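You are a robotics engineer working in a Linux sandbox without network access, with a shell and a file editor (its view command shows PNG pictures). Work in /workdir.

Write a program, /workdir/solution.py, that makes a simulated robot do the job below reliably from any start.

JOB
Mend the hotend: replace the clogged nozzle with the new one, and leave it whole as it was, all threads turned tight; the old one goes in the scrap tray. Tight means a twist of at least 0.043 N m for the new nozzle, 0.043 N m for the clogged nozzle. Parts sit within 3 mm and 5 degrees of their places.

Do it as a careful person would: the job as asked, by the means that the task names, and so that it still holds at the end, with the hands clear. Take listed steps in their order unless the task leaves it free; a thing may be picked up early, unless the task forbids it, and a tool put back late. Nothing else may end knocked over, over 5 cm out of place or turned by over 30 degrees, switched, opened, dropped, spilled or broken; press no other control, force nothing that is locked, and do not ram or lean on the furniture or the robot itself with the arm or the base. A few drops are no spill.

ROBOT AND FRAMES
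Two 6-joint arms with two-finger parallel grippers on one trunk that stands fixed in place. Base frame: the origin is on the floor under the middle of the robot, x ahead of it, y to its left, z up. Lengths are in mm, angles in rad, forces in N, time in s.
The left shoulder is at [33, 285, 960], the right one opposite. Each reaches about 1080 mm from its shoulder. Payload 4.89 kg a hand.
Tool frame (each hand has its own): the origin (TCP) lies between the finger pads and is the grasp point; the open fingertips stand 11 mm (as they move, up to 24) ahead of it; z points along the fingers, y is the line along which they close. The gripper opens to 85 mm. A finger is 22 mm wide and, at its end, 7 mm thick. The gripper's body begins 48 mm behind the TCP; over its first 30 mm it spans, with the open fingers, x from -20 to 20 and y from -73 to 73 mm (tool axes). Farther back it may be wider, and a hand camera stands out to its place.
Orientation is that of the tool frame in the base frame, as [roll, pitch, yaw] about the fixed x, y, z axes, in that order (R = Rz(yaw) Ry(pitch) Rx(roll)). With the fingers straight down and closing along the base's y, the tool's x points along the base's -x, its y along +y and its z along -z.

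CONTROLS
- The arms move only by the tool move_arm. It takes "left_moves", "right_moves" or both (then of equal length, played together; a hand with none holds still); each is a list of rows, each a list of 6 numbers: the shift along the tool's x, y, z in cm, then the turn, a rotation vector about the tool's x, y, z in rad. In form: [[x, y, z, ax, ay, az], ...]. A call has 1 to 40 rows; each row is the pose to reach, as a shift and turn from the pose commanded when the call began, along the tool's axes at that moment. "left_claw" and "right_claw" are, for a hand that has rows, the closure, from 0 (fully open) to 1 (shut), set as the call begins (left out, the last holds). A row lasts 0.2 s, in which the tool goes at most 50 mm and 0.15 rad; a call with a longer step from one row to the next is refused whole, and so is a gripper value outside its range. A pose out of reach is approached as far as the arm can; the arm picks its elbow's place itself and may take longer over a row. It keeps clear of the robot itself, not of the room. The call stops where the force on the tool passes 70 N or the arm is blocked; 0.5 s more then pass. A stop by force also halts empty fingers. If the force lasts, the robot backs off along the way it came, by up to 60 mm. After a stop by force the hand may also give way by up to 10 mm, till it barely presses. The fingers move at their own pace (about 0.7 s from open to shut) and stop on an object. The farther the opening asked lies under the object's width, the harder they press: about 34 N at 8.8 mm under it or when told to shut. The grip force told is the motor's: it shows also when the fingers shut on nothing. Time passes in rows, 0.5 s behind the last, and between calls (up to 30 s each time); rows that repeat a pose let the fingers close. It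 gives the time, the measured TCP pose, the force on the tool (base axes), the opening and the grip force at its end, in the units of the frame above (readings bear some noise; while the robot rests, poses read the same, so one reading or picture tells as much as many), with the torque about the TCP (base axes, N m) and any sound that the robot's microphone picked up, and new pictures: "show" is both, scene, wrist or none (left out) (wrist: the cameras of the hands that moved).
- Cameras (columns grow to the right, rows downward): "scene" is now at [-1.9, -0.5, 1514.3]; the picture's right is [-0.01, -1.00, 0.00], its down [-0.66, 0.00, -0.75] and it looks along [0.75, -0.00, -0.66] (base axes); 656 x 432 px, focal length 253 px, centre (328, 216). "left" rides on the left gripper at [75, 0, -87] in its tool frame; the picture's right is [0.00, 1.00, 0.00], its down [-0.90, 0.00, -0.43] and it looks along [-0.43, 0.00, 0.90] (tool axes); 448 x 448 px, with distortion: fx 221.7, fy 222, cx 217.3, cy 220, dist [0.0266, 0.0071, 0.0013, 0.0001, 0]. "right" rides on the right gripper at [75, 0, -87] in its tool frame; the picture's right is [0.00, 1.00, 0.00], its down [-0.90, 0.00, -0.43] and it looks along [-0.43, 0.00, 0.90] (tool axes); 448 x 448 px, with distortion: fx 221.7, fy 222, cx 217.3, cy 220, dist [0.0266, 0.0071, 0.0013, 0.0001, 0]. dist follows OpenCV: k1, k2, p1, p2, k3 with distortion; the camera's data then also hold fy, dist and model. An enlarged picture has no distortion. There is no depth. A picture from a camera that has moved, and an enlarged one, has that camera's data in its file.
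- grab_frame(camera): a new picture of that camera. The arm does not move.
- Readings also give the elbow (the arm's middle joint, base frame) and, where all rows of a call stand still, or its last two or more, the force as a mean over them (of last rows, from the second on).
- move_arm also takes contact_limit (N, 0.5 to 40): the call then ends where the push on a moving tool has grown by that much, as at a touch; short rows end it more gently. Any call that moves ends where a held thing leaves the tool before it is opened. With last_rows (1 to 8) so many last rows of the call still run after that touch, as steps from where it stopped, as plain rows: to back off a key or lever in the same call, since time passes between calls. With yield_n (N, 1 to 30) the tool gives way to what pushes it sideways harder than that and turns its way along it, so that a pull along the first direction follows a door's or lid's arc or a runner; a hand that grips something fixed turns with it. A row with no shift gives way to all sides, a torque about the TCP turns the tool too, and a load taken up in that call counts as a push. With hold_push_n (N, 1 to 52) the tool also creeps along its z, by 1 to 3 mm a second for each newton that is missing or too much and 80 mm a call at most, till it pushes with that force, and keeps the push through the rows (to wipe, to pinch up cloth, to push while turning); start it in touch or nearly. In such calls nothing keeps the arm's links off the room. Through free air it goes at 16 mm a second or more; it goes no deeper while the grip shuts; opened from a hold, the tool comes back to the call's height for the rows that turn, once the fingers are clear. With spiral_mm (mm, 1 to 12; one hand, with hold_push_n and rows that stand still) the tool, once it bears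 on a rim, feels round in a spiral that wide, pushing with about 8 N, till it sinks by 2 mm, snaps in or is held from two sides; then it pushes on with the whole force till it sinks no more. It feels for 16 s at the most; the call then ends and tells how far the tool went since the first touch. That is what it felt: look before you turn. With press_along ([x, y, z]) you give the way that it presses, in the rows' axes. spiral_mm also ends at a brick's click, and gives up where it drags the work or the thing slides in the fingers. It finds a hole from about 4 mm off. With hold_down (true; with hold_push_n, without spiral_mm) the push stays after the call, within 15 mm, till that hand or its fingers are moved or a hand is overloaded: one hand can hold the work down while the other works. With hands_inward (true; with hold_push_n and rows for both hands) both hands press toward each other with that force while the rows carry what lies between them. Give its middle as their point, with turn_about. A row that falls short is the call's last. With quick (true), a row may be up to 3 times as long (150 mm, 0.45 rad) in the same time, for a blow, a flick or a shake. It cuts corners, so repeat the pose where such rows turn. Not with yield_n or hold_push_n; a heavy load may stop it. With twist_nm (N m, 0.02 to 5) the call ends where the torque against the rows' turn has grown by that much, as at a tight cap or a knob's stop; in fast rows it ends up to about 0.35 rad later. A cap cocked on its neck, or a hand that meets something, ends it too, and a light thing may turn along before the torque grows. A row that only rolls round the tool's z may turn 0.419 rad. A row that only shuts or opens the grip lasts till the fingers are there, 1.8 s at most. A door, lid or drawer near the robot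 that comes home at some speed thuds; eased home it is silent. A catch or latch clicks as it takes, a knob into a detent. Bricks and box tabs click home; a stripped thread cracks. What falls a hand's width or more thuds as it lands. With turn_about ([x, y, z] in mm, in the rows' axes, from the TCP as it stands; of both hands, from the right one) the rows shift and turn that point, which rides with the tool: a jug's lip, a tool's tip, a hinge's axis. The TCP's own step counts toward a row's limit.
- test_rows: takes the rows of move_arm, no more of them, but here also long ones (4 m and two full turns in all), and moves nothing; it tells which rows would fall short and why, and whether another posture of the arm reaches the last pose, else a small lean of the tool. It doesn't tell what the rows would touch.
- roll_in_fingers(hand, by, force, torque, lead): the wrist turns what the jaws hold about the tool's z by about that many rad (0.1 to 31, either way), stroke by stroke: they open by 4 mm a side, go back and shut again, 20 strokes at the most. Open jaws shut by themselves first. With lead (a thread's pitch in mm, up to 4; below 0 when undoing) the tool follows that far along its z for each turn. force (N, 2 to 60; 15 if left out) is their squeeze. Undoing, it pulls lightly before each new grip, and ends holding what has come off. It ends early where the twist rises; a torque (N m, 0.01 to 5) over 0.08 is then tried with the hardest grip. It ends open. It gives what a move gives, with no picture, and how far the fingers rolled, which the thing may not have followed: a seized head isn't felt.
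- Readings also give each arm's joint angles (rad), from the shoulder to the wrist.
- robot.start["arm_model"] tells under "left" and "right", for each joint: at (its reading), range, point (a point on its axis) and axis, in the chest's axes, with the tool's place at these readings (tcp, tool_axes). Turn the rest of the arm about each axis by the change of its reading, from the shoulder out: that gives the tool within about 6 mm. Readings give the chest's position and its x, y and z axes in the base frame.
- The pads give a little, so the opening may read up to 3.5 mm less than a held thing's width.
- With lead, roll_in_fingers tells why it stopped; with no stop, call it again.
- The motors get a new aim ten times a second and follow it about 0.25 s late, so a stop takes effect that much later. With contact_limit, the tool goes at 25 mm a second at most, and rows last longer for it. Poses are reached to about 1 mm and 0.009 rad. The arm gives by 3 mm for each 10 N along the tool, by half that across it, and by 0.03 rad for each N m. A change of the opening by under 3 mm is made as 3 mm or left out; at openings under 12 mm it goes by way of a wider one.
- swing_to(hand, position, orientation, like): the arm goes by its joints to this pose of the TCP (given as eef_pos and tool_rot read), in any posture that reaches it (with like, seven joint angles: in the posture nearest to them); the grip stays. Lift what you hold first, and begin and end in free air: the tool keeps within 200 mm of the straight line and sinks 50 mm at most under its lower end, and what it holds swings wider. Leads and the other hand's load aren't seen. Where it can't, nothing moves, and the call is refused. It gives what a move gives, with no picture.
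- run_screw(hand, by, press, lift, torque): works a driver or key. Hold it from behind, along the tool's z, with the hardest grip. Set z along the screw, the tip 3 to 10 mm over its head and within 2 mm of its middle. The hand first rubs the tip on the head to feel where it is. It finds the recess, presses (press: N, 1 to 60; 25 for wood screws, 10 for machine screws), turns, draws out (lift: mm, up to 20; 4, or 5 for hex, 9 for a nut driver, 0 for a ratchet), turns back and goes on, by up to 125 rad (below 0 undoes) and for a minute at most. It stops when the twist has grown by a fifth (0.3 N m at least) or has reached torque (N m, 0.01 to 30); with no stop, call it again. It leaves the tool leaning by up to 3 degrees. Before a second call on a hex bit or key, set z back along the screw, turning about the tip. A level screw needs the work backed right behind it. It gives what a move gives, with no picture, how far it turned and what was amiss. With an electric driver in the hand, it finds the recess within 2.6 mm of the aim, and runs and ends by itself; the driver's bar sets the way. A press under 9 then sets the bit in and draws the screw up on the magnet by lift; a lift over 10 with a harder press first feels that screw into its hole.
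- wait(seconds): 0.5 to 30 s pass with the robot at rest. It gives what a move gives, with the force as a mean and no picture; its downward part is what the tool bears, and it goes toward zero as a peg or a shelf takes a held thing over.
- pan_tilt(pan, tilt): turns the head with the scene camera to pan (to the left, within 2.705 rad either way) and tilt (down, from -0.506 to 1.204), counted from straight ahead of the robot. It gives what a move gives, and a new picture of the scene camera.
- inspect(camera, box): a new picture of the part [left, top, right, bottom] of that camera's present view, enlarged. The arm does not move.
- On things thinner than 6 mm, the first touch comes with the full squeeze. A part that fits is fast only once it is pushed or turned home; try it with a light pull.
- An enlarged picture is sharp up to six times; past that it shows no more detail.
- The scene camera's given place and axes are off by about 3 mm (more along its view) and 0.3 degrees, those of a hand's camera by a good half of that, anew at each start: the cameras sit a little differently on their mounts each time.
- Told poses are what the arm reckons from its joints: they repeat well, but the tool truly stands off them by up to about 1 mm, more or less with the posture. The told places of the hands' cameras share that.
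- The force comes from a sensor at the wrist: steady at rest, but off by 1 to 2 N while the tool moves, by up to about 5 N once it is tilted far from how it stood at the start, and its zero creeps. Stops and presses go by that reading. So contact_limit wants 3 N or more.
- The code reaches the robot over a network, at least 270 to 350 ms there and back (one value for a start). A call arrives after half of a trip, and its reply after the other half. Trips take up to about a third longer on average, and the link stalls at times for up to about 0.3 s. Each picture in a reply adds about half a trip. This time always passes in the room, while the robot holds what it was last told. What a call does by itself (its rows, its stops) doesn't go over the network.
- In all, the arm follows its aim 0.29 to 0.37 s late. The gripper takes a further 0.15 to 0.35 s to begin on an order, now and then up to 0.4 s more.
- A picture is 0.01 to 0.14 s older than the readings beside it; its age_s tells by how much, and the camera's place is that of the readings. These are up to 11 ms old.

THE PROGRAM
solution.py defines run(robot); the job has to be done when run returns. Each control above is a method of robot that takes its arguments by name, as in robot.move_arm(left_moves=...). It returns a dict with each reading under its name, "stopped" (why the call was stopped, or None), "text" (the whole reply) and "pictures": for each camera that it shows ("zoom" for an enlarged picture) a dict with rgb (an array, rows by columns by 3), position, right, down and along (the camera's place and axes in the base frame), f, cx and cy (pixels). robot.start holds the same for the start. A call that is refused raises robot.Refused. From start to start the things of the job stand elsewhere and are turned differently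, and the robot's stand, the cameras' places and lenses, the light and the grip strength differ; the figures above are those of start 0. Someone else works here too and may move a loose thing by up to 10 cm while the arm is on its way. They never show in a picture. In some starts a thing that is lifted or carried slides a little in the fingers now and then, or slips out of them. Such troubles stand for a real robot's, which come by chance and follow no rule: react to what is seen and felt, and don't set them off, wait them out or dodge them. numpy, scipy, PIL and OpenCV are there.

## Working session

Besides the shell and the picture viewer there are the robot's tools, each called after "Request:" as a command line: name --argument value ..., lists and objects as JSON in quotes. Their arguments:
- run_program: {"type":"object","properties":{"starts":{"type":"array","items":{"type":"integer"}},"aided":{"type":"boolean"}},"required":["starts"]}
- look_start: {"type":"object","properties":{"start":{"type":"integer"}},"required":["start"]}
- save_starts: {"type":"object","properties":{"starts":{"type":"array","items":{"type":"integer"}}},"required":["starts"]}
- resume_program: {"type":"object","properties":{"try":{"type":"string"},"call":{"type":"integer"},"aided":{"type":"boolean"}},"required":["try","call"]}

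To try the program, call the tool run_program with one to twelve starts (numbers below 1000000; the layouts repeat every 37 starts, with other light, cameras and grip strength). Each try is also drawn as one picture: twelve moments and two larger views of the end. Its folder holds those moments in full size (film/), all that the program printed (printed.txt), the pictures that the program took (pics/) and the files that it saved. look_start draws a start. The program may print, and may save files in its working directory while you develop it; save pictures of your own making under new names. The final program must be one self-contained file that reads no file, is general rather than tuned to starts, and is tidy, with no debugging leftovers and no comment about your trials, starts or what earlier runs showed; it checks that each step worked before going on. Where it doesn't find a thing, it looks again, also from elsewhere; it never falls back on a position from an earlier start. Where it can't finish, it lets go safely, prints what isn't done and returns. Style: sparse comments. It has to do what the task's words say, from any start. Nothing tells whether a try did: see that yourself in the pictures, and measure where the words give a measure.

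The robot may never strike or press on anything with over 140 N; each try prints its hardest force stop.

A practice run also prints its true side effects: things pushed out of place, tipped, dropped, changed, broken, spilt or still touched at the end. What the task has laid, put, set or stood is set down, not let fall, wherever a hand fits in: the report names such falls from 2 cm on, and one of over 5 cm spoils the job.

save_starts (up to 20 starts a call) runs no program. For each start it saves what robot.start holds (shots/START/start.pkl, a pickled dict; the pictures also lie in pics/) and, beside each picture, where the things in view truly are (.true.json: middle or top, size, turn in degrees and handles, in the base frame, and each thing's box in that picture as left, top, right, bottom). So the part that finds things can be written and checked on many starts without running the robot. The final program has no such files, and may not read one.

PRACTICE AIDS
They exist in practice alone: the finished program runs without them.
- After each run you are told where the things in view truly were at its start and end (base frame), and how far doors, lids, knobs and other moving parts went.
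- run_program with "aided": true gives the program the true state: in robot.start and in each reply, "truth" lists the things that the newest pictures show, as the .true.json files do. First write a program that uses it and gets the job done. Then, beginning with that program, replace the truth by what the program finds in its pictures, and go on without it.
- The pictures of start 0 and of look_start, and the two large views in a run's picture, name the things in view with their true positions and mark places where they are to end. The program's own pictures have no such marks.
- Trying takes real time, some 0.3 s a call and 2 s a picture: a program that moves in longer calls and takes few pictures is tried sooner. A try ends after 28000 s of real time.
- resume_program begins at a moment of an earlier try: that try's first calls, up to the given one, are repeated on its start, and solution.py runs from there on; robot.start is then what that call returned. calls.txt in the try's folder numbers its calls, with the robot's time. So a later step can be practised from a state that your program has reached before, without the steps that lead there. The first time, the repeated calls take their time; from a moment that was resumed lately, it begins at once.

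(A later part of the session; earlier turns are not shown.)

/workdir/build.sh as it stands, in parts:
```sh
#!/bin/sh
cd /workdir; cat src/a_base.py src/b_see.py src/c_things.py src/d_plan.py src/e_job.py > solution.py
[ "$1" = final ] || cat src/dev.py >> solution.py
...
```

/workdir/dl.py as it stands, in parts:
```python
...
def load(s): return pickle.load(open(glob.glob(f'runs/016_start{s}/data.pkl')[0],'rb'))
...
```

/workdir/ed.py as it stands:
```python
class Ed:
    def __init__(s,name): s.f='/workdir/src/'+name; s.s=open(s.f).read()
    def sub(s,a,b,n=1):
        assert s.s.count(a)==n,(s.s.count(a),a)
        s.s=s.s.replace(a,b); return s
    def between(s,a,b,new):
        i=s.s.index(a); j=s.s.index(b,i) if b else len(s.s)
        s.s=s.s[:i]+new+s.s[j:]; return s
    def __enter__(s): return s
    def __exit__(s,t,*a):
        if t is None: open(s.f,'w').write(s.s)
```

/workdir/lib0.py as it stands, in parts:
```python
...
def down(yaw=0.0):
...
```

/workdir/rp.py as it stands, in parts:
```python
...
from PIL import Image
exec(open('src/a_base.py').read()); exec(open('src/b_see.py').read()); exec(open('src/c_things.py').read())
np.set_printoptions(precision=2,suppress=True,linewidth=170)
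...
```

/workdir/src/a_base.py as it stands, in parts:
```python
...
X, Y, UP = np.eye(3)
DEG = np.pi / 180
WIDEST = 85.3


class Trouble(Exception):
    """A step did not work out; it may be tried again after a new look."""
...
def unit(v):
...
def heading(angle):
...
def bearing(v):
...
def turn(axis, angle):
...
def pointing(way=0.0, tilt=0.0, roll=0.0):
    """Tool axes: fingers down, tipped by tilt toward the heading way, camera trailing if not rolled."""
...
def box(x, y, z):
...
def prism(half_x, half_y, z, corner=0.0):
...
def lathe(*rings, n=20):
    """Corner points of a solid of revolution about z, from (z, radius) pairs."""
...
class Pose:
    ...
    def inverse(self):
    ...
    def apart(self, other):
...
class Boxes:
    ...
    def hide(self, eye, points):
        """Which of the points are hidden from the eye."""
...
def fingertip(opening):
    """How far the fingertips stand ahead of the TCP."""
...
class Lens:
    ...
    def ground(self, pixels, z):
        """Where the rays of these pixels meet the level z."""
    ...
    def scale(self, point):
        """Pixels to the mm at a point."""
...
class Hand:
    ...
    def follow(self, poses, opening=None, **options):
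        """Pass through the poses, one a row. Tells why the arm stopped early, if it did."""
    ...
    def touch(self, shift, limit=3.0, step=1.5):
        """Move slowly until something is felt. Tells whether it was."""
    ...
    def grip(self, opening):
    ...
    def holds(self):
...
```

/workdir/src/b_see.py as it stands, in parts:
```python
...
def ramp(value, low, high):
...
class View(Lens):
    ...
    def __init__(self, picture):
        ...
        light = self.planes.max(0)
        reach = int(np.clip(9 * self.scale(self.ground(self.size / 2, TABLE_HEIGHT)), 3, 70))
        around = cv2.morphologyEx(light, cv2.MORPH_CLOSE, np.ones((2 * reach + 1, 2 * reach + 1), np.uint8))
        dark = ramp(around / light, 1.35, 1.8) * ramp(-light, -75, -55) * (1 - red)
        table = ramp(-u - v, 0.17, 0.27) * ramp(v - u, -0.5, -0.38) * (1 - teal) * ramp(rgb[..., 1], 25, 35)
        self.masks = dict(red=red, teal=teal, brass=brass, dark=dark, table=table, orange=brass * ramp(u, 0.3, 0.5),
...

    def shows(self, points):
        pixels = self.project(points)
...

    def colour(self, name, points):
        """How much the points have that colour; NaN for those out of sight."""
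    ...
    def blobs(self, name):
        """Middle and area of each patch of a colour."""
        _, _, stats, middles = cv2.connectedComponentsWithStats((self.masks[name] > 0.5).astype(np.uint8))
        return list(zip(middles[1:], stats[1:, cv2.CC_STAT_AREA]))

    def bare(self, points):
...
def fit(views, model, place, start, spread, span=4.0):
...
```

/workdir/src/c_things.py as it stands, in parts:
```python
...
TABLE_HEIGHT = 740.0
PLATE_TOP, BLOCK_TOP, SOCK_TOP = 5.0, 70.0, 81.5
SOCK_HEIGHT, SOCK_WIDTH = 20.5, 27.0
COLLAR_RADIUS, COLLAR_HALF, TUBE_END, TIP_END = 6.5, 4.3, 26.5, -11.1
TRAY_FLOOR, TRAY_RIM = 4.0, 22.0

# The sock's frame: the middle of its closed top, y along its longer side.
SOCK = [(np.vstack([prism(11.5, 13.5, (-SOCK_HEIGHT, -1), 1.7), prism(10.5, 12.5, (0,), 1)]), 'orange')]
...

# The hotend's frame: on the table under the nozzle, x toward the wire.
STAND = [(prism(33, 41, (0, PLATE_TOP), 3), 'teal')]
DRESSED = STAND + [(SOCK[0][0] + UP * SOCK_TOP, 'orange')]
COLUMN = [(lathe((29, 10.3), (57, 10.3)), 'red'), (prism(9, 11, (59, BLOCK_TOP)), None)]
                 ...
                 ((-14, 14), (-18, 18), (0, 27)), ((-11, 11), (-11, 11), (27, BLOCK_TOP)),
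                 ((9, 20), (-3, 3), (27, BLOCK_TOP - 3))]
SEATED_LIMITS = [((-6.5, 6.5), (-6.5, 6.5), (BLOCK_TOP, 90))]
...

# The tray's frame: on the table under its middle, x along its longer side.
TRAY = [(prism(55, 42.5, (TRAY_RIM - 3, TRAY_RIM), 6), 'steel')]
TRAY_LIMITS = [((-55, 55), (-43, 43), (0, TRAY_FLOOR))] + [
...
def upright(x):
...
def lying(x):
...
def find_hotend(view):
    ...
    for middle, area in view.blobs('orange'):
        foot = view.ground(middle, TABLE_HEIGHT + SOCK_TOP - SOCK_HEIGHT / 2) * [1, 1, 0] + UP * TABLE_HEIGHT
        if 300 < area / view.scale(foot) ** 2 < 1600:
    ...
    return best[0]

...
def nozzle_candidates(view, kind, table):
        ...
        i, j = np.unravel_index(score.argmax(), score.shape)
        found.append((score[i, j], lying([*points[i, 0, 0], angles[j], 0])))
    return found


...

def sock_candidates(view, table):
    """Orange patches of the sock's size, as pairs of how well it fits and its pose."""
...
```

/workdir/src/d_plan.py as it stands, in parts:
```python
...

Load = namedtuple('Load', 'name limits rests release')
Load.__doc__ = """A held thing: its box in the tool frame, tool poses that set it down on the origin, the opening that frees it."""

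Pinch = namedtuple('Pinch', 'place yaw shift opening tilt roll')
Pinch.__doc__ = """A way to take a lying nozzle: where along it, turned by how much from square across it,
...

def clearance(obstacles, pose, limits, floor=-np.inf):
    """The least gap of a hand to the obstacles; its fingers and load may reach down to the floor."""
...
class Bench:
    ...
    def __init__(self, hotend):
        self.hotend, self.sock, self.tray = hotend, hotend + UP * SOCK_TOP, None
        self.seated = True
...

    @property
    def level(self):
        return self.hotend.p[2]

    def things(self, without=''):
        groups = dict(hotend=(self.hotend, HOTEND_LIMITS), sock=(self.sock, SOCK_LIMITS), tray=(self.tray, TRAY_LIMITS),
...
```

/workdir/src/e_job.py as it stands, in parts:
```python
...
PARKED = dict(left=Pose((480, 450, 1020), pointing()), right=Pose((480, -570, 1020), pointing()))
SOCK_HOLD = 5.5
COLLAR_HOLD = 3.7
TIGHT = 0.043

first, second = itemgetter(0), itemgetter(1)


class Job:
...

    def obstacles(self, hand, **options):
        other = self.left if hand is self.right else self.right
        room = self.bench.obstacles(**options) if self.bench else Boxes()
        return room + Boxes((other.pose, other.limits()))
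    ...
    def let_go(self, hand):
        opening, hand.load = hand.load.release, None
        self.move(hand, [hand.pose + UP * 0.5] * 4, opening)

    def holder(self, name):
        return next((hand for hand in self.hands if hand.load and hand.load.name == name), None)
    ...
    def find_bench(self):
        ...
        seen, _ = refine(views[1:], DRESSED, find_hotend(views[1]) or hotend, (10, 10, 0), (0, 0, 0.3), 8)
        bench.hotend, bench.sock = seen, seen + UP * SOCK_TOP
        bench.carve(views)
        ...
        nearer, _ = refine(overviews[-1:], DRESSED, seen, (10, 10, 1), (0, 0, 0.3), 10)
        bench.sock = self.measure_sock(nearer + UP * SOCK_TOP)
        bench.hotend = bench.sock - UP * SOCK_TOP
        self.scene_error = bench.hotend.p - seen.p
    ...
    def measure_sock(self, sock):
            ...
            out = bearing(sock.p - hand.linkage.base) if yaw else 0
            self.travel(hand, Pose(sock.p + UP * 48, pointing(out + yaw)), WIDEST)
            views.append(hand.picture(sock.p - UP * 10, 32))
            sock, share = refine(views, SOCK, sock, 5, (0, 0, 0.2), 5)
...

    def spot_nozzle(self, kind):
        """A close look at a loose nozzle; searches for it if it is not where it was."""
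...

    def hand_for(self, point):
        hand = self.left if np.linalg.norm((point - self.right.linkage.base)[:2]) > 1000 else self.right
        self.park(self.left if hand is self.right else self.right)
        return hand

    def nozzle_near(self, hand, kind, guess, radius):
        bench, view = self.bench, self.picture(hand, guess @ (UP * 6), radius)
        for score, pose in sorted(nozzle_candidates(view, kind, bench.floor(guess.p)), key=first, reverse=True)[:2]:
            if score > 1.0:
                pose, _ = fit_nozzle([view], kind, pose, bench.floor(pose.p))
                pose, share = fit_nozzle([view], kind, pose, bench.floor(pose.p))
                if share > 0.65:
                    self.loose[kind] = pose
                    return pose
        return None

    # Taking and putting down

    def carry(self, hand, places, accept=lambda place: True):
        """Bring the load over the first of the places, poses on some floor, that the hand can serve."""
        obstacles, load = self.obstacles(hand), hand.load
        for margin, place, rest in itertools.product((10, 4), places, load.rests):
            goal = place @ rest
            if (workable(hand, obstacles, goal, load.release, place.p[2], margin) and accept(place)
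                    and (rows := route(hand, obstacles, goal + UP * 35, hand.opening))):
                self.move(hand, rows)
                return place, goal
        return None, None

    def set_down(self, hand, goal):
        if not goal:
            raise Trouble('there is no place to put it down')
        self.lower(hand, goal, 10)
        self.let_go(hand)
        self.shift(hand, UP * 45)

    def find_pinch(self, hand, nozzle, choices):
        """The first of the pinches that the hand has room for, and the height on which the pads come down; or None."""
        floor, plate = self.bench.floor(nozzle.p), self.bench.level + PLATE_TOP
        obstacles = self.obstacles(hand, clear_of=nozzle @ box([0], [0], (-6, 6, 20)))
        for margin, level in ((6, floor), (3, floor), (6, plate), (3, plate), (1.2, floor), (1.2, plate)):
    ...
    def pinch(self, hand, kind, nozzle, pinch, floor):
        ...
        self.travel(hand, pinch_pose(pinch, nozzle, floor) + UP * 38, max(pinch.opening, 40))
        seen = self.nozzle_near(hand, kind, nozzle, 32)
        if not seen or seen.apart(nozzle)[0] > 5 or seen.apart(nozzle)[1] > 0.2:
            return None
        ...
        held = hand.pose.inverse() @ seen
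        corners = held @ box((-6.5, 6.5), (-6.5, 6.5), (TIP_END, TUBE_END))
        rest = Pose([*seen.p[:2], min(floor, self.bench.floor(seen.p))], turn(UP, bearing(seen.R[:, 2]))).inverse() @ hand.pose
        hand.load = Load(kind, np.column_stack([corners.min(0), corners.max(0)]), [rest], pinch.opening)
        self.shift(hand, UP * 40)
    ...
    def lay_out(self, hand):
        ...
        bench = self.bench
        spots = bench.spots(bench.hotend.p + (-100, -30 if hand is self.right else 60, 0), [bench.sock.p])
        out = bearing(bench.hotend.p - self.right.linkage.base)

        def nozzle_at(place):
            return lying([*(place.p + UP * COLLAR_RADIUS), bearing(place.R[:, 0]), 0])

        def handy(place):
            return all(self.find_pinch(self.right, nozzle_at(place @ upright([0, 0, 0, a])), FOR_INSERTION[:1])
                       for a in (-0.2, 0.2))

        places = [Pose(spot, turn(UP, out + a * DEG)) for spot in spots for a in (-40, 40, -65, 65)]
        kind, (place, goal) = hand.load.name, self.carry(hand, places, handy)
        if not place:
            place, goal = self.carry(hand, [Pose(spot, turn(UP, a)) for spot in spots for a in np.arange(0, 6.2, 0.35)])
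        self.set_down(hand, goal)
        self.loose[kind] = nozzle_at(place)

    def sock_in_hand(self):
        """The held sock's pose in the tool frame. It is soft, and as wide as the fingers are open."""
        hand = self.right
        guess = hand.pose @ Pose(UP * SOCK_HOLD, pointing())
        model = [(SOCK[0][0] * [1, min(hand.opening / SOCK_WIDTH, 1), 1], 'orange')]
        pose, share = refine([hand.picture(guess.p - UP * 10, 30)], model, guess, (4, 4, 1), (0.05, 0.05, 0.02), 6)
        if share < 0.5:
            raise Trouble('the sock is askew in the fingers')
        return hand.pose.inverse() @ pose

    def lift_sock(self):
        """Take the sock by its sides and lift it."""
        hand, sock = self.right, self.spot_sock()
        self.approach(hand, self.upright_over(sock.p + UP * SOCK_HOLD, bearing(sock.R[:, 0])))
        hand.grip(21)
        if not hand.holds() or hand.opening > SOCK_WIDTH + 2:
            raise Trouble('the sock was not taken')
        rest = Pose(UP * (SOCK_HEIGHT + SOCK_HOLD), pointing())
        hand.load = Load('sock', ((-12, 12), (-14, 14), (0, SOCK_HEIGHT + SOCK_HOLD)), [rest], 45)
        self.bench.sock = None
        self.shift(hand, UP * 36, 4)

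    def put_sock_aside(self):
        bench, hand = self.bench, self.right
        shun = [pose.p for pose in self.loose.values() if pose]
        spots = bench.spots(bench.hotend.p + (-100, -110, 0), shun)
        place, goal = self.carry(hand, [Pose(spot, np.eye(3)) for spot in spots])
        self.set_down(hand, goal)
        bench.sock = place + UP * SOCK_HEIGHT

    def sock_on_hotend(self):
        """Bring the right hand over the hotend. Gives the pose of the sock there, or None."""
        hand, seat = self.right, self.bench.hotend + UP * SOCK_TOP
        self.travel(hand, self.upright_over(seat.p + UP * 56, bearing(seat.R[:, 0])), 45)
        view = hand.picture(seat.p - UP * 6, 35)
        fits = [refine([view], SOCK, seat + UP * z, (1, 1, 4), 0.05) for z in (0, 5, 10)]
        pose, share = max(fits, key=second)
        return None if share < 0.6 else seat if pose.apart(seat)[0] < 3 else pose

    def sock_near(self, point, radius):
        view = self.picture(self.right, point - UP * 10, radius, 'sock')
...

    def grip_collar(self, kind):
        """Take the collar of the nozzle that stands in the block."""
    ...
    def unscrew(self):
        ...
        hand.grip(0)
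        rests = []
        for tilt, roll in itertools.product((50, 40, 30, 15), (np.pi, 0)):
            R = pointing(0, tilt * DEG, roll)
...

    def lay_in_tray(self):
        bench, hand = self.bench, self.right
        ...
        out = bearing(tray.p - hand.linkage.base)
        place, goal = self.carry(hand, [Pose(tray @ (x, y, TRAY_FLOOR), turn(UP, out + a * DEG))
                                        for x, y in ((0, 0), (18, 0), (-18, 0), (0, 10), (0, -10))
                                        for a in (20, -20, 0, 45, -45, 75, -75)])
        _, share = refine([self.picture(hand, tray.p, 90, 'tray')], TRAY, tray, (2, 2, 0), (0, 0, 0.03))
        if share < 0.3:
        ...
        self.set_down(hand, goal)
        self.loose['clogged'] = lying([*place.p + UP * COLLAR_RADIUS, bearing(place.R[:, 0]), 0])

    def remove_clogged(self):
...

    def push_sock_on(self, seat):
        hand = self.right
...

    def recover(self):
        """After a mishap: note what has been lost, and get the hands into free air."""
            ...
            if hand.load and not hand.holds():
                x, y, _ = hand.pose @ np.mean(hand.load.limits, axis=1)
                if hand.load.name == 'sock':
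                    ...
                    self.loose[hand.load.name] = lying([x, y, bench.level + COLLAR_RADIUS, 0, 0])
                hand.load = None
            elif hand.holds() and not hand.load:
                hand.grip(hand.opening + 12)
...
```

View /tmp/m.png

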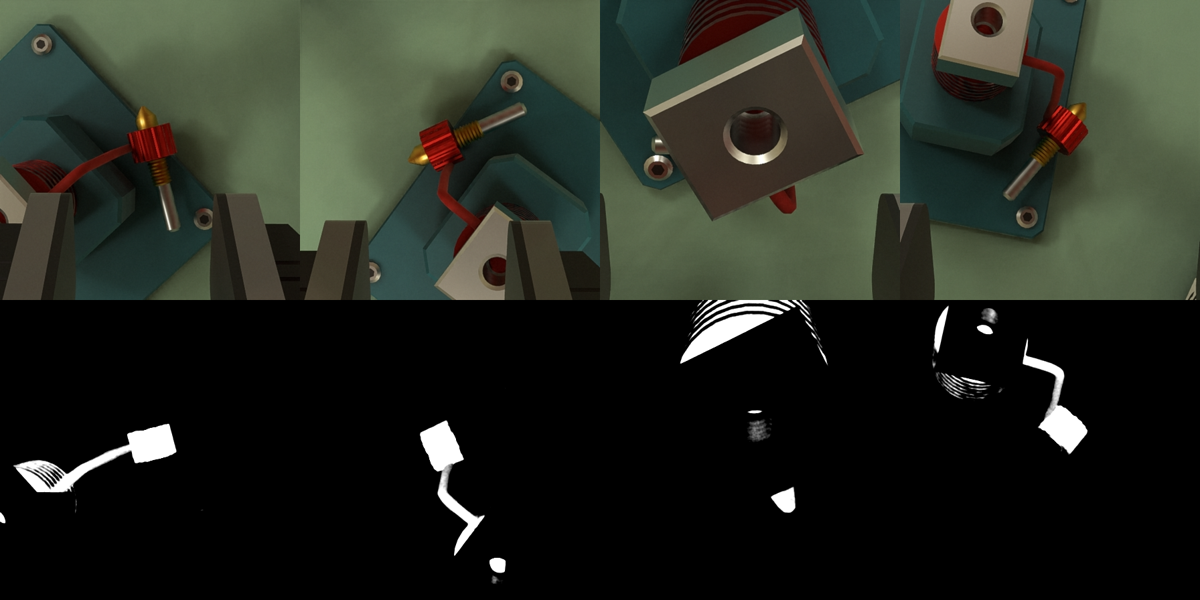

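```bash
cd /workdir && python3 - <<'EOF'
from ed import Ed
with Ed('b_see.py') as e:
    e.sub('''        reach = int(np.clip(9 * self.scale(self.ground(self.size / 2, TABLE_HEIGHT)), 3, 70))
        around = cv2.morphologyEx(light, cv2.MORPH_CLOSE, np.ones((2 * reach + 1, 2 * reach + 1), np.uint8))
        dark = ramp(around / light, 1.35, 1.8) * ramp(-light, -75, -55) * (1 - red)
''','''        around = cv2.morphologyEx(light, cv2.MORPH_CLOSE, self.square(18))
        dark = ramp(around / light, 1.35, 1.8) * ramp(-light, -75, -55) * (1 - red)
''')
    e.sub('''    def shows(self, points):''','''    def square(self, width):
        """A kernel that covers about that width on the table."""
        side = 2 * int(np.clip(width / 2 * self.scale(self.ground(self.size / 2, TABLE_HEIGHT)), 1, 70)) + 1
        return np.ones((side, side), np.uint8)

    def shows(self, points):''')
    e.sub('''        """Middle and area of each patch of a colour."""
        _, _, stats, middles = cv2.connectedComponentsWithStats((self.masks[name] > 0.5).astype(np.uint8))
        return list(zip(middles[1:], stats[1:, cv2.CC_STAT_AREA]))
''','''        """Middle and area of each patch of a colour, both with and without its thin parts."""
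        mask = (self.masks[name] > 0.5).astype(np.uint8)
        for patches in (mask, cv2.morphologyEx(mask, cv2.MORPH_OPEN, self.square(4.5))):
            _, _, stats, middles = cv2.connectedComponentsWithStats(patches)
            yield from zip(middles[1:], stats[1:, cv2.CC_STAT_AREA])
''')
with Ed('c_things.py') as e:
    e.sub("SOCK_HEIGHT, SOCK_WIDTH = 20.5, 27.0\n","")
    e.between("# The sock's frame","# The hotend's frame",'''# The sock's frame: its middle, y along its longer side, z toward its closed top.
SOCK_SIZE = np.array([23.0, 27.0, 20.5])
SOCK = [(np.vstack([prism(11.5, 13.5, (-10.25, 9.25), 1.7), prism(10.5, 12.5, (10.25,), 1)]), 'orange')]
SOCK_HOLE = [(lathe((10.25, 3.7)), None)]
SOCK_LIMITS = [np.outer(SOCK_SIZE / 2, (-1, 1))]
SOCK_RESTS = [np.eye(3), *[turn(Y, -np.pi / 2) @ turn(UP, k * np.pi / 2) for k in range(4)], turn(Y, np.pi)]

''')
    e.sub("PLATE_TOP, BLOCK_TOP, SOCK_TOP = 5.0, 70.0, 81.5","PLATE_TOP, BLOCK_TOP, SOCK_SEAT = 5.0, 70.0, 71.25")
    e.sub("UP * SOCK_TOP, 'orange'","UP * SOCK_SEAT, 'orange'")
    e.sub("TABLE_HEIGHT + SOCK_TOP - SOCK_HEIGHT / 2","TABLE_HEIGHT + SOCK_SEAT")
    e.sub("((9, 20), (-3, 3), (27, BLOCK_TOP - 3))]","((9, 23), (-2, 2), (0, BLOCK_TOP - 3))]")
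    e.sub('''        found.append((score[i, j], lying([*points[i, 0, 0], angles[j], 0])))
    return found
''','''        found.append((score[i, j], lying([*points[i, 0, 0], angles[j], 0])))
    return [pair for pair in found if pair[0] > 1.0]
''')
    e.between("def sock_candidates",None,'''def resting_sock(rest):
    """The pose of the sock that rests on the origin with these axes."""
    return Pose(UP * (abs(rest[2]) @ SOCK_SIZE) / 2, rest)


def fit_sock(views, point, floor):
    """How well the sock's outline fits near a point, on whichever side it rests, and that pose."""
    fits = []
    for rest, yaw in itertools.product(map(resting_sock, SOCK_RESTS[:3]), np.arange(4) * np.pi / 4):
        x, share = fit(views, SOCK, lambda x: upright(x) @ rest, [*point[:2], floor, yaw], [5, 5, 0.5, 0.5], 5)
        fits.append((share, upright(x) @ rest))
    share, pose = max(fits, key=first)
    return (share, pose) if share > 0.75 else refine(views, SOCK, pose, 2, 0.15)[::-1]


def sock_candidates(view, floor):
    """Orange patches of the sock's size and shape, as pairs of how well it fits and its pose."""
    points = []
    for middle, area in view.blobs('orange'):
        point = view.ground(middle, floor + 11)
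        if 300 < area / view.scale(point) ** 2 < 1400 and all(np.linalg.norm(point - other) > 4 for other in points):
            points.append(point)
    return [pair for pair in (fit_sock([view], point, floor) for point in points) if pair[0] > 0.45]


def hole_seen(view, sock):
    """How much of the hole in the sock's top a picture shows where this pose has it."""
    facing = unit(view.place.p - sock.p) @ sock.R[:, 2] > 0.25
    return refine([view], SOCK_HOLE, sock, 1, 0, 1.5)[1] if facing else 0.0


''')
with Ed('a_base.py') as e:
    e.sub("WIDEST = 85.3\n","WIDEST = 85.3\nfirst, second = itemgetter(0), itemgetter(1)\n")
with Ed('d_plan.py') as e:
    e.between("Load = namedtuple","Pinch = namedtuple",'''Load = namedtuple('Load', 'name pose limits rests release')
Load.__doc__ = """A held thing: its pose and box in the tool frame, the tool poses that set it down on the origin,
and the opening that frees it."""

''')
    e.sub('''def clearance(''','''def bounds(points):
    return np.column_stack([points.min(0), points.max(0)])


def sock_grips(sock):
    """Ways to take a resting sock, as a tool pose, the width taken and the pose to set it down with.

    Those come first that set it down the nearest to upright, by a quarter turn of a leaning hand if need be.
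    """
    grips = []
    for axis in (1, 0, 2):
        if abs(sock.R[2, axis]) > 0.5:
            continue
        for (tilt, roll, depth), side in itertools.product(
                ((0, 0, 16), (55, np.pi, 24.5), (45, np.pi, 24.5), (35, 0, 24.5), (20, 0, 20), (20, np.pi, 20)), (-1, 1)):
            R = pointing(bearing(sock.R[:, axis]) + side * np.pi / 2, tilt * DEG, roll)
            tool = Pose(sock.p - R[:, 2] * depth, R)
            rests = [resting_sock(rest) @ sock.inverse() @ tool for rest in SOCK_RESTS]
            k = next(k for k, rest in enumerate(rests) if rest.R[2, 2] < -0.5)
            grips.append((-round(SOCK_RESTS[k][2, 2]), tool, SOCK_SIZE[axis], rests[k]))
    return [grip[1:] for grip in sorted(grips, key=first)]


def clearance(''')
    e.sub("hotend + UP * SOCK_TOP, None","hotend + UP * SOCK_SEAT, None")
    e.sub('''    def things(self''','''    @property
    def seat(self):
        return self.hotend + UP * SOCK_SEAT

    def things(self''')
with Ed('e_job.py') as e:
    e.sub("SOCK_HOLD = 5.5\n","")
    e.sub("first, second = itemgetter(0), itemgetter(1)\n","")
    e.sub('''        opening, hand.load = hand.load.release, None
        self.move(hand, [hand.pose + UP * 0.5] * 4, opening)
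''','''        """Open the fingers. Gives the pose of what they held."""
        load, hand.load = hand.load, None
        self.move(hand, [hand.pose + UP * 0.5] * 4, load.release)
        return hand.pose @ load.pose
''')
    e.sub("bench.hotend, bench.sock = seen, seen + UP * SOCK_TOP","bench.hotend, bench.sock = seen, seen + UP * SOCK_SEAT")
    e.sub("self.measure_sock(nearer + UP * SOCK_TOP)","self.measure_sock(nearer + UP * SOCK_SEAT)")
    e.sub("bench.hotend = bench.sock - UP * SOCK_TOP","bench.hotend = bench.sock - UP * SOCK_SEAT")
    e.sub("Pose(sock.p + UP * 48, pointing(out + yaw))","Pose(sock.p + UP * 58, pointing(out + yaw))")
    e.sub("hand.picture(sock.p - UP * 10, 32)","hand.picture(sock.p, 32)")
    e.between("    def spot_nozzle(self","    # Taking and putting down",'''    def hand_for(self, point):
        hand = self.left if np.linalg.norm((point - self.right.linkage.base)[:2]) > 1000 else self.right
        self.park(self.other(hand))
        return hand

    def sightings(self, last, candidates):
        """Where a loose thing may lie: where it was last, then wherever wider looks show its like."""
        hotend = self.bench.hotend.p
        if last:
            yield last
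        around = [hotend + heading(angle) * 110 for angle in (np.pi, 1, -1)]
        for point in ([last.p] if last else []) + [None] + around:
            if point is None:
                self.survey()
                views = self.views
            else:
                hand = self.hand_for(point)
                self.face(hand, point, 300, (0.1, 0, -1), 'hotend sock nozzle tray')
                views = [self.picture(hand, point, 220, 'sock')]
            tried = []
            for _, guess in sorted((pair for view in views for pair in candidates(view)), key=first, reverse=True):
                fresh = all(guess.apart(other)[0] > 30 for other in tried)
                if fresh and len(tried) < 3 and np.linalg.norm(guess.p - hotend) < 420:
                    tried.append(guess)
                    yield guess

    def nozzle_near(self, hand, kind, guess, radius):
        bench, view = self.bench, self.picture(hand, guess @ (UP * 6), radius)
        found = sorted(nozzle_candidates(view, kind, bench.floor(guess.p)), key=first, reverse=True)
        for pose in [pose for _, pose in found[:4]] + [guess]:
            pose, _ = fit_nozzle([view], kind, pose, bench.floor(pose.p))
            pose, share = fit_nozzle([view], kind, pose, bench.floor(pose.p))
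            if share > 0.65:
                self.loose[kind] = pose
                return pose
        return None

    def spot_nozzle(self, kind):
        for guess in self.sightings(self.loose[kind], lambda view: nozzle_candidates(view, kind, self.bench.level)):
            hand = self.hand_for(guess.p)
            self.face(hand, guess.p, 220)
            if nozzle := self.nozzle_near(hand, kind, guess, 45):
                return nozzle
        raise Trouble(f'the {kind} nozzle is not to be found')

    def sock_on_hotend(self):
        """Bring the right hand over the hotend. Gives the pose of the sock there, or None."""
        hand, seat = self.right, self.bench.seat
        self.travel(hand, self.upright_over(seat.p + UP * 66, bearing(seat.R[:, 0])), 45)
        view = hand.picture(seat.p + UP * 4, 35)
        pose, share = max((refine([view], SOCK, seat + UP * z, (1, 1, 4), 0.1) for z in (0, 5, 10)), key=second)
        return None if share < 0.6 else seat if pose.apart(seat)[0] < 3 else pose

    def tumbled_sock(self, sock):
        """How the sock lies, from two looks that show all its sides; with no hole in sight it is upside down."""
        hand, views = self.right, []
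        edge = bearing(sock.R[:, np.argmin(abs(sock.R[2]))])
        for yaw in (45 * DEG, 225 * DEG):
            self.face(hand, sock.p, 190, heading(edge + yaw) - UP, 'sock')
            views.append(self.picture(hand, sock.p, 28, 'sock'))
        _, sock = fit_sock(views, sock.p, self.bench.floor(sock.p))
        poses = [Pose(sock.p, sock.R @ turn(Y, k * np.pi / 2)) for k in range(4)]
        return max(poses, key=lambda pose: 0.45 if pose.R[2, 2] < -0.5 else max(hole_seen(view, pose) for view in views))

    def spot_sock(self):
        bench, hand = self.bench, self.right
        if np.linalg.norm((bench.sock.p - bench.hotend.p)[:2]) < 40 and (sock := self.sock_on_hotend()):
            return sock
        for guess in self.sightings(bench.sock, lambda view: sock_candidates(view, bench.level)):
            self.face(hand, guess.p, 180, without='sock')
            view = self.picture(hand, guess.p, 40, 'sock')
            share, sock = max(sock_candidates(view, bench.floor(guess.p)), key=first, default=(0, None))
            if share > 0.6:
                bench.sock = sock
                return sock if sock.R[2, 2] > 0.9 and hole_seen(view, sock) > 0.6 else self.tumbled_sock(sock)
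        raise Trouble('the sock is not to be found')

    def spot_tray(self, hand):
        bench = self.bench
        for _ in range(4):
            if not bench.tray:
                self.survey()
                continue
            last = bench.tray
            self.face(hand, last.p + UP * TRAY_RIM, 280, without='tray')
            bench.tray = find_tray([self.picture(hand, last.p, 190, 'tray')], last.p, 120)
            if bench.tray and bench.tray.apart(last)[0] < 30:
                return
        raise Trouble('the scrap tray is not to be found')

''')
    e.sub('''    def obstacles(self, hand, **options):
        other = self.left if hand is self.right else self.right
''','''    def other(self, hand):
        return self.left if hand is self.right else self.right

    def obstacles(self, hand, **options):
        other = self.other(hand)
''')
    e.sub('''                return place, goal
        return None, None
''','''                return goal
        return None
''')
    e.sub('''        """Bring the load over the first of the places, poses on some floor, that the hand can serve."""''',
          '''        """Bring the load over the first of the places that the hand can serve. Gives the pose to set it down with."""''')
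    e.sub('''        self.lower(hand, goal, 10)
        self.let_go(hand)
''','''        self.lower(hand, goal, 10)
        self.note(hand.load.name, self.let_go(hand))
''')
    e.sub('''    def holder(self''','''    def note(self, name, pose):
        if name == 'sock':
            self.bench.sock = pose
        else:
            self.loose[name] = pose

    def holder(self''')
    e.sub('''        self.park(self.left if hand is self.right else self.right)
        self.travel(hand, pinch_pose''','''        self.park(self.other(hand))
        self.travel(hand, pinch_pose''')
    e.sub('''        seen = self.nozzle_near(hand, kind, nozzle, 32)
''','''        hidden = self.bench.things().hide(hand.pose @ hand.mount.p, nozzle @ box([0], [0], (-6, 0, 6))).any()
        seen = nozzle if hidden else self.nozzle_near(hand, kind, nozzle, 32)
''')
    e.sub("        corners = held @ box((-6.5, 6.5), (-6.5, 6.5), (TIP_END, TUBE_END))\n","")
    e.sub("Load(kind, np.column_stack([corners.min(0), corners.max(0)]), [rest], pinch.opening)","Load(kind, held, bounds(held @ box(*NOZZLE_LIMITS)), [rest], pinch.opening)")
    e.between("        spots = bench.spots(bench.hotend.p + (-100, -30","    def grip_collar",'''        spots = bench.spots(bench.hotend.p + (-100, -30 if hand is self.right else 60, 0), [bench.sock.p])
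        out = bearing(bench.hotend.p - self.right.linkage.base)

        def handy(place):
            return all(self.find_pinch(self.right, lying([*place @ (UP * COLLAR_RADIUS), bearing(place.R[:, 0]) + a, 0]),
                                       FOR_INSERTION[:1]) for a in (-0.2, 0.2))

        goal = (self.carry(hand, [upright([*spot, out + a * DEG]) for spot in spots for a in (-40, 40, -65, 65)], handy)
                or self.carry(hand, [upright([*spot, a * DEG]) for spot in spots for a in range(0, 360, 20)]))
        self.set_down(hand, goal)

    def lift_sock(self):
        bench, hand = self.bench, self.right
        sock = bench.sock = self.spot_sock()
        floor = sock.p[2] - resting_sock(sock.R).p[2]
        obstacles = self.obstacles(hand, without='sock', clear_of=sock @ box((-8, 8), (-8, 8), [0]))
        for (margin, gap), (tool, width, rest) in itertools.product(((4, 18), (1.5, 9)), sock_grips(sock)):
            if workable(hand, obstacles, tool, width + gap, floor, margin):
                break
        else:
            raise Trouble('the fingers have no room at the sock')
        self.travel(hand, tool + UP * 42, width + gap)
        self.approach(hand, tool)
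        if hand.grip(width - 6) > width + 3 or not hand.holds():
            raise Trouble('the sock was not taken')
        held = hand.pose.inverse() @ sock
        hand.load, bench.sock = Load('sock', held, bounds(held @ box(*SOCK_LIMITS[0])), [rest], width + 18), None
        self.shift(hand, UP * 36, 4)

    def put_sock_aside(self):
        bench, hand = self.bench, self.right
        spots = bench.spots(bench.hotend.p + (-100, -110, 0), [pose.p for pose in self.loose.values() if pose])
        turns = sorted(range(-150, 181, 30), key=abs)
        self.set_down(hand, self.carry(hand, [upright([*spot, a * DEG]) for spot in spots for a in turns]))

    # The steps

    def take_sock_off(self):
        found = [pair for view in self.views for pair in nozzle_candidates(view, 'new', self.bench.level)]
        self.loose['new'] = max(found, key=first, default=(0, None))[1]
        if not self.holder('sock'):
            self.lift_sock()
        self.put_sock_aside()

''')
    e.between("        rests = []\n","    def lay_in_tray",'''        held = Pose(UP * (fingertip(0) + COLLAR_HOLD - COLLAR_HALF - 0.8), np.eye(3))
        rests = []
        for tilt, roll in itertools.product((50, 40, 30, 15), (np.pi, 0)):
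            R = pointing(0, tilt * DEG, roll)
            rests.append(Pose(-R[:, 2] * (held.p[2] + [8, 0, TUBE_END]) + UP * 2 * abs(R[2, 0]), R))
        hand.load = Load('clogged', held, bounds(held @ box(*NOZZLE_LIMITS)), rests, 24)
        self.shift(hand, UP * 36, 4)
        self.bench.seated = False

''')
    e.between("        place, goal = self.carry(hand, [Pose(tray","        _, share = refine([self.picture(hand, tray.p",'''        spots = tray @ [(x, y, TRAY_FLOOR) for x, y in ((0, 0), (18, 0), (-18, 0), (0, 10), (0, -10))]
        goal = self.carry(hand, [upright([*spot, out + a * DEG]) for spot in spots for a in (20, -20, 0, 45, -45, 75, -75)])
''')
    e.sub("        self.loose['clogged'] = lying([*place.p + UP * COLLAR_RADIUS, bearing(place.R[:, 0]), 0])\n","")
    e.between("    def push_sock_on(self","    def recover(self",'''    def sock_in_hand(self):
        """The held sock's pose in the tool frame. It is soft, and no wider than the fingers are open."""
        hand = self.right
        guess = hand.pose @ hand.load.pose
        model = [(SOCK[0][0] * [1, min(hand.opening / SOCK_SIZE[1], 1), 1], 'orange')]
        pose, share = refine([hand.picture(guess.p, 30)], model, guess, (4, 4, 1), 0.05, 6)
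        if share < 0.5:
            raise Trouble('the sock is askew in the fingers')
        return hand.pose.inverse() @ pose

    def push_sock_on(self):
        hand, seat = self.right, self.bench.seat
        goal = self.upright_over(seat.p, bearing(seat.R[:, 0]))
        self.travel(hand, goal + UP * 58)
        goal = goal - goal.R @ (self.sock_in_hand().p * [1, 0, 1])
        self.approach(hand, goal + UP * 30)
        hand.touch(-UP * 24, step=2)
        for _ in range(3):
            if hand.holds():
                hand.follow([hand.pose] * 12, hold_push_n=25, spiral_mm=4)
            if 'snap' in hand.text or hand.pose.p[2] < goal.p[2] + 2:
                break
        self.let_go(hand)
        self.bench.sock = seat
        self.shift(hand, UP * 43)

    def press_sock(self):
        """Press on the sock's top, a fingertip on either side of the nozzle."""
        hand, seat = self.right, self.bench.seat
        goal = self.upright_over(seat.p + UP * (SOCK_SIZE[2] / 2 + fingertip(12)), bearing(seat.R[:, 0]))
        self.travel(hand, goal + UP * 25, 12)
        self.lower(hand, goal, 5)
        hand.follow([hand.pose] * 12, hold_push_n=30)
        self.shift(hand, UP * 30)

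    def put_sock_on(self):
        hand, seat = self.right, self.bench.seat
        for _ in range(6):
            if hand.load:
                self.put_sock_aside()
            self.lift_sock()
            if min(abs(hand.load.pose.R[1, 1]), -hand.load.pose.R[2, 2]) > 0.99:
                break
        else:
            raise Trouble('the sock cannot be stood upright')
        self.push_sock_on()
        for _ in range(3):
            proud = self.measure_sock(seat).p[2] - seat.p[2] if self.sock_on_hotend() else np.inf
            if proud < 0.6:
                return
            if proud > 4:
                break
            self.press_sock()
        raise Trouble('the sock is not home')

''')
    e.between("                x, y, _ = hand.pose @ np.mean","                hand.load = None\n            elif",'''                x, y, _ = hand.pose @ hand.load.pose.p
                self.note(hand.load.name, lying([x, y, bench.level + COLLAR_RADIUS, 0, 0]))
''')
with Ed('c_things.py') as e:
    e.sub('''
# The tray's frame''','''NOZZLE_LIMITS = (-6.5, 6.5), (-6.5, 6.5), (TIP_END, TUBE_END)

# The tray's frame''')
EOF
grep -n "SOCK_TOP\|SOCK_HEIGHT\|SOCK_HOLD\|SOCK_WIDTH" src/*.py; ./build.sh; python3 - <<'EOF'
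import os; os.chdir('/workdir')
from rp import *
import time
for n in ('068','081','087'):
    v=view('021_start27',n+'_zoom')
    c=sorted(nozzle_candidates(v,'new',745),key=lambda p:-p[0]); print(n,[(round(float(s),2),p.p) for s,p in c[:3]])
v=view('018_start0','144_zoom'); t=time.time()
for s,p in sock_candidates(v,740): print(s,p.p,p.R[2],hole_seen(v,p),[round(hole_seen(v,Pose(p.p,p.R@turn(Y,k*np.pi/2))),2) for k in range(4)],time.time()-t)
EOF
```

```text
1504 solution.py
068 [(2.1, array([854.51, -60.41, 751.5 ]))]
081 [(2.04, array([854.35, -61.95, 751.5 ]))]
087 [(2.1, array([854.23, -58.47, 751.5 ])), (1.24, array([853.64, -55.78, 751.5 ]))]
1.0 [ 725.82 -169.56  750.28] [0. 0. 1.] 0.9833333333333333 [0.98, 0.0, 0.0, 0.49] 0.11931729316711426
```

```bash
cd /workdir; ls; cat build.sh; wc -l src/*
```

```text
build.sh
dl.py
ed.py
kin.py
lg.sh
lib0.py
mont.py
off.py
pics
rp.py
runs
shots
sm.sh
solution.py
src
start0
tr.py
tv.py
#!/bin/sh
cd /workdir; cat src/a_base.py src/b_see.py src/c_things.py src/d_plan.py src/e_job.py > solution.py
[ "$1" = final ] || cat src/dev.py >> solution.py
python3 -c "import ast;ast.parse(open('solution.py').read())" && wc -l solution.py
  320 src/a_base.py
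  128 src/b_see.py
  165 src/c_things.py
  174 src/d_plan.py
   65 src/dev.py
  652 src/e_job.py
 1504 total
```

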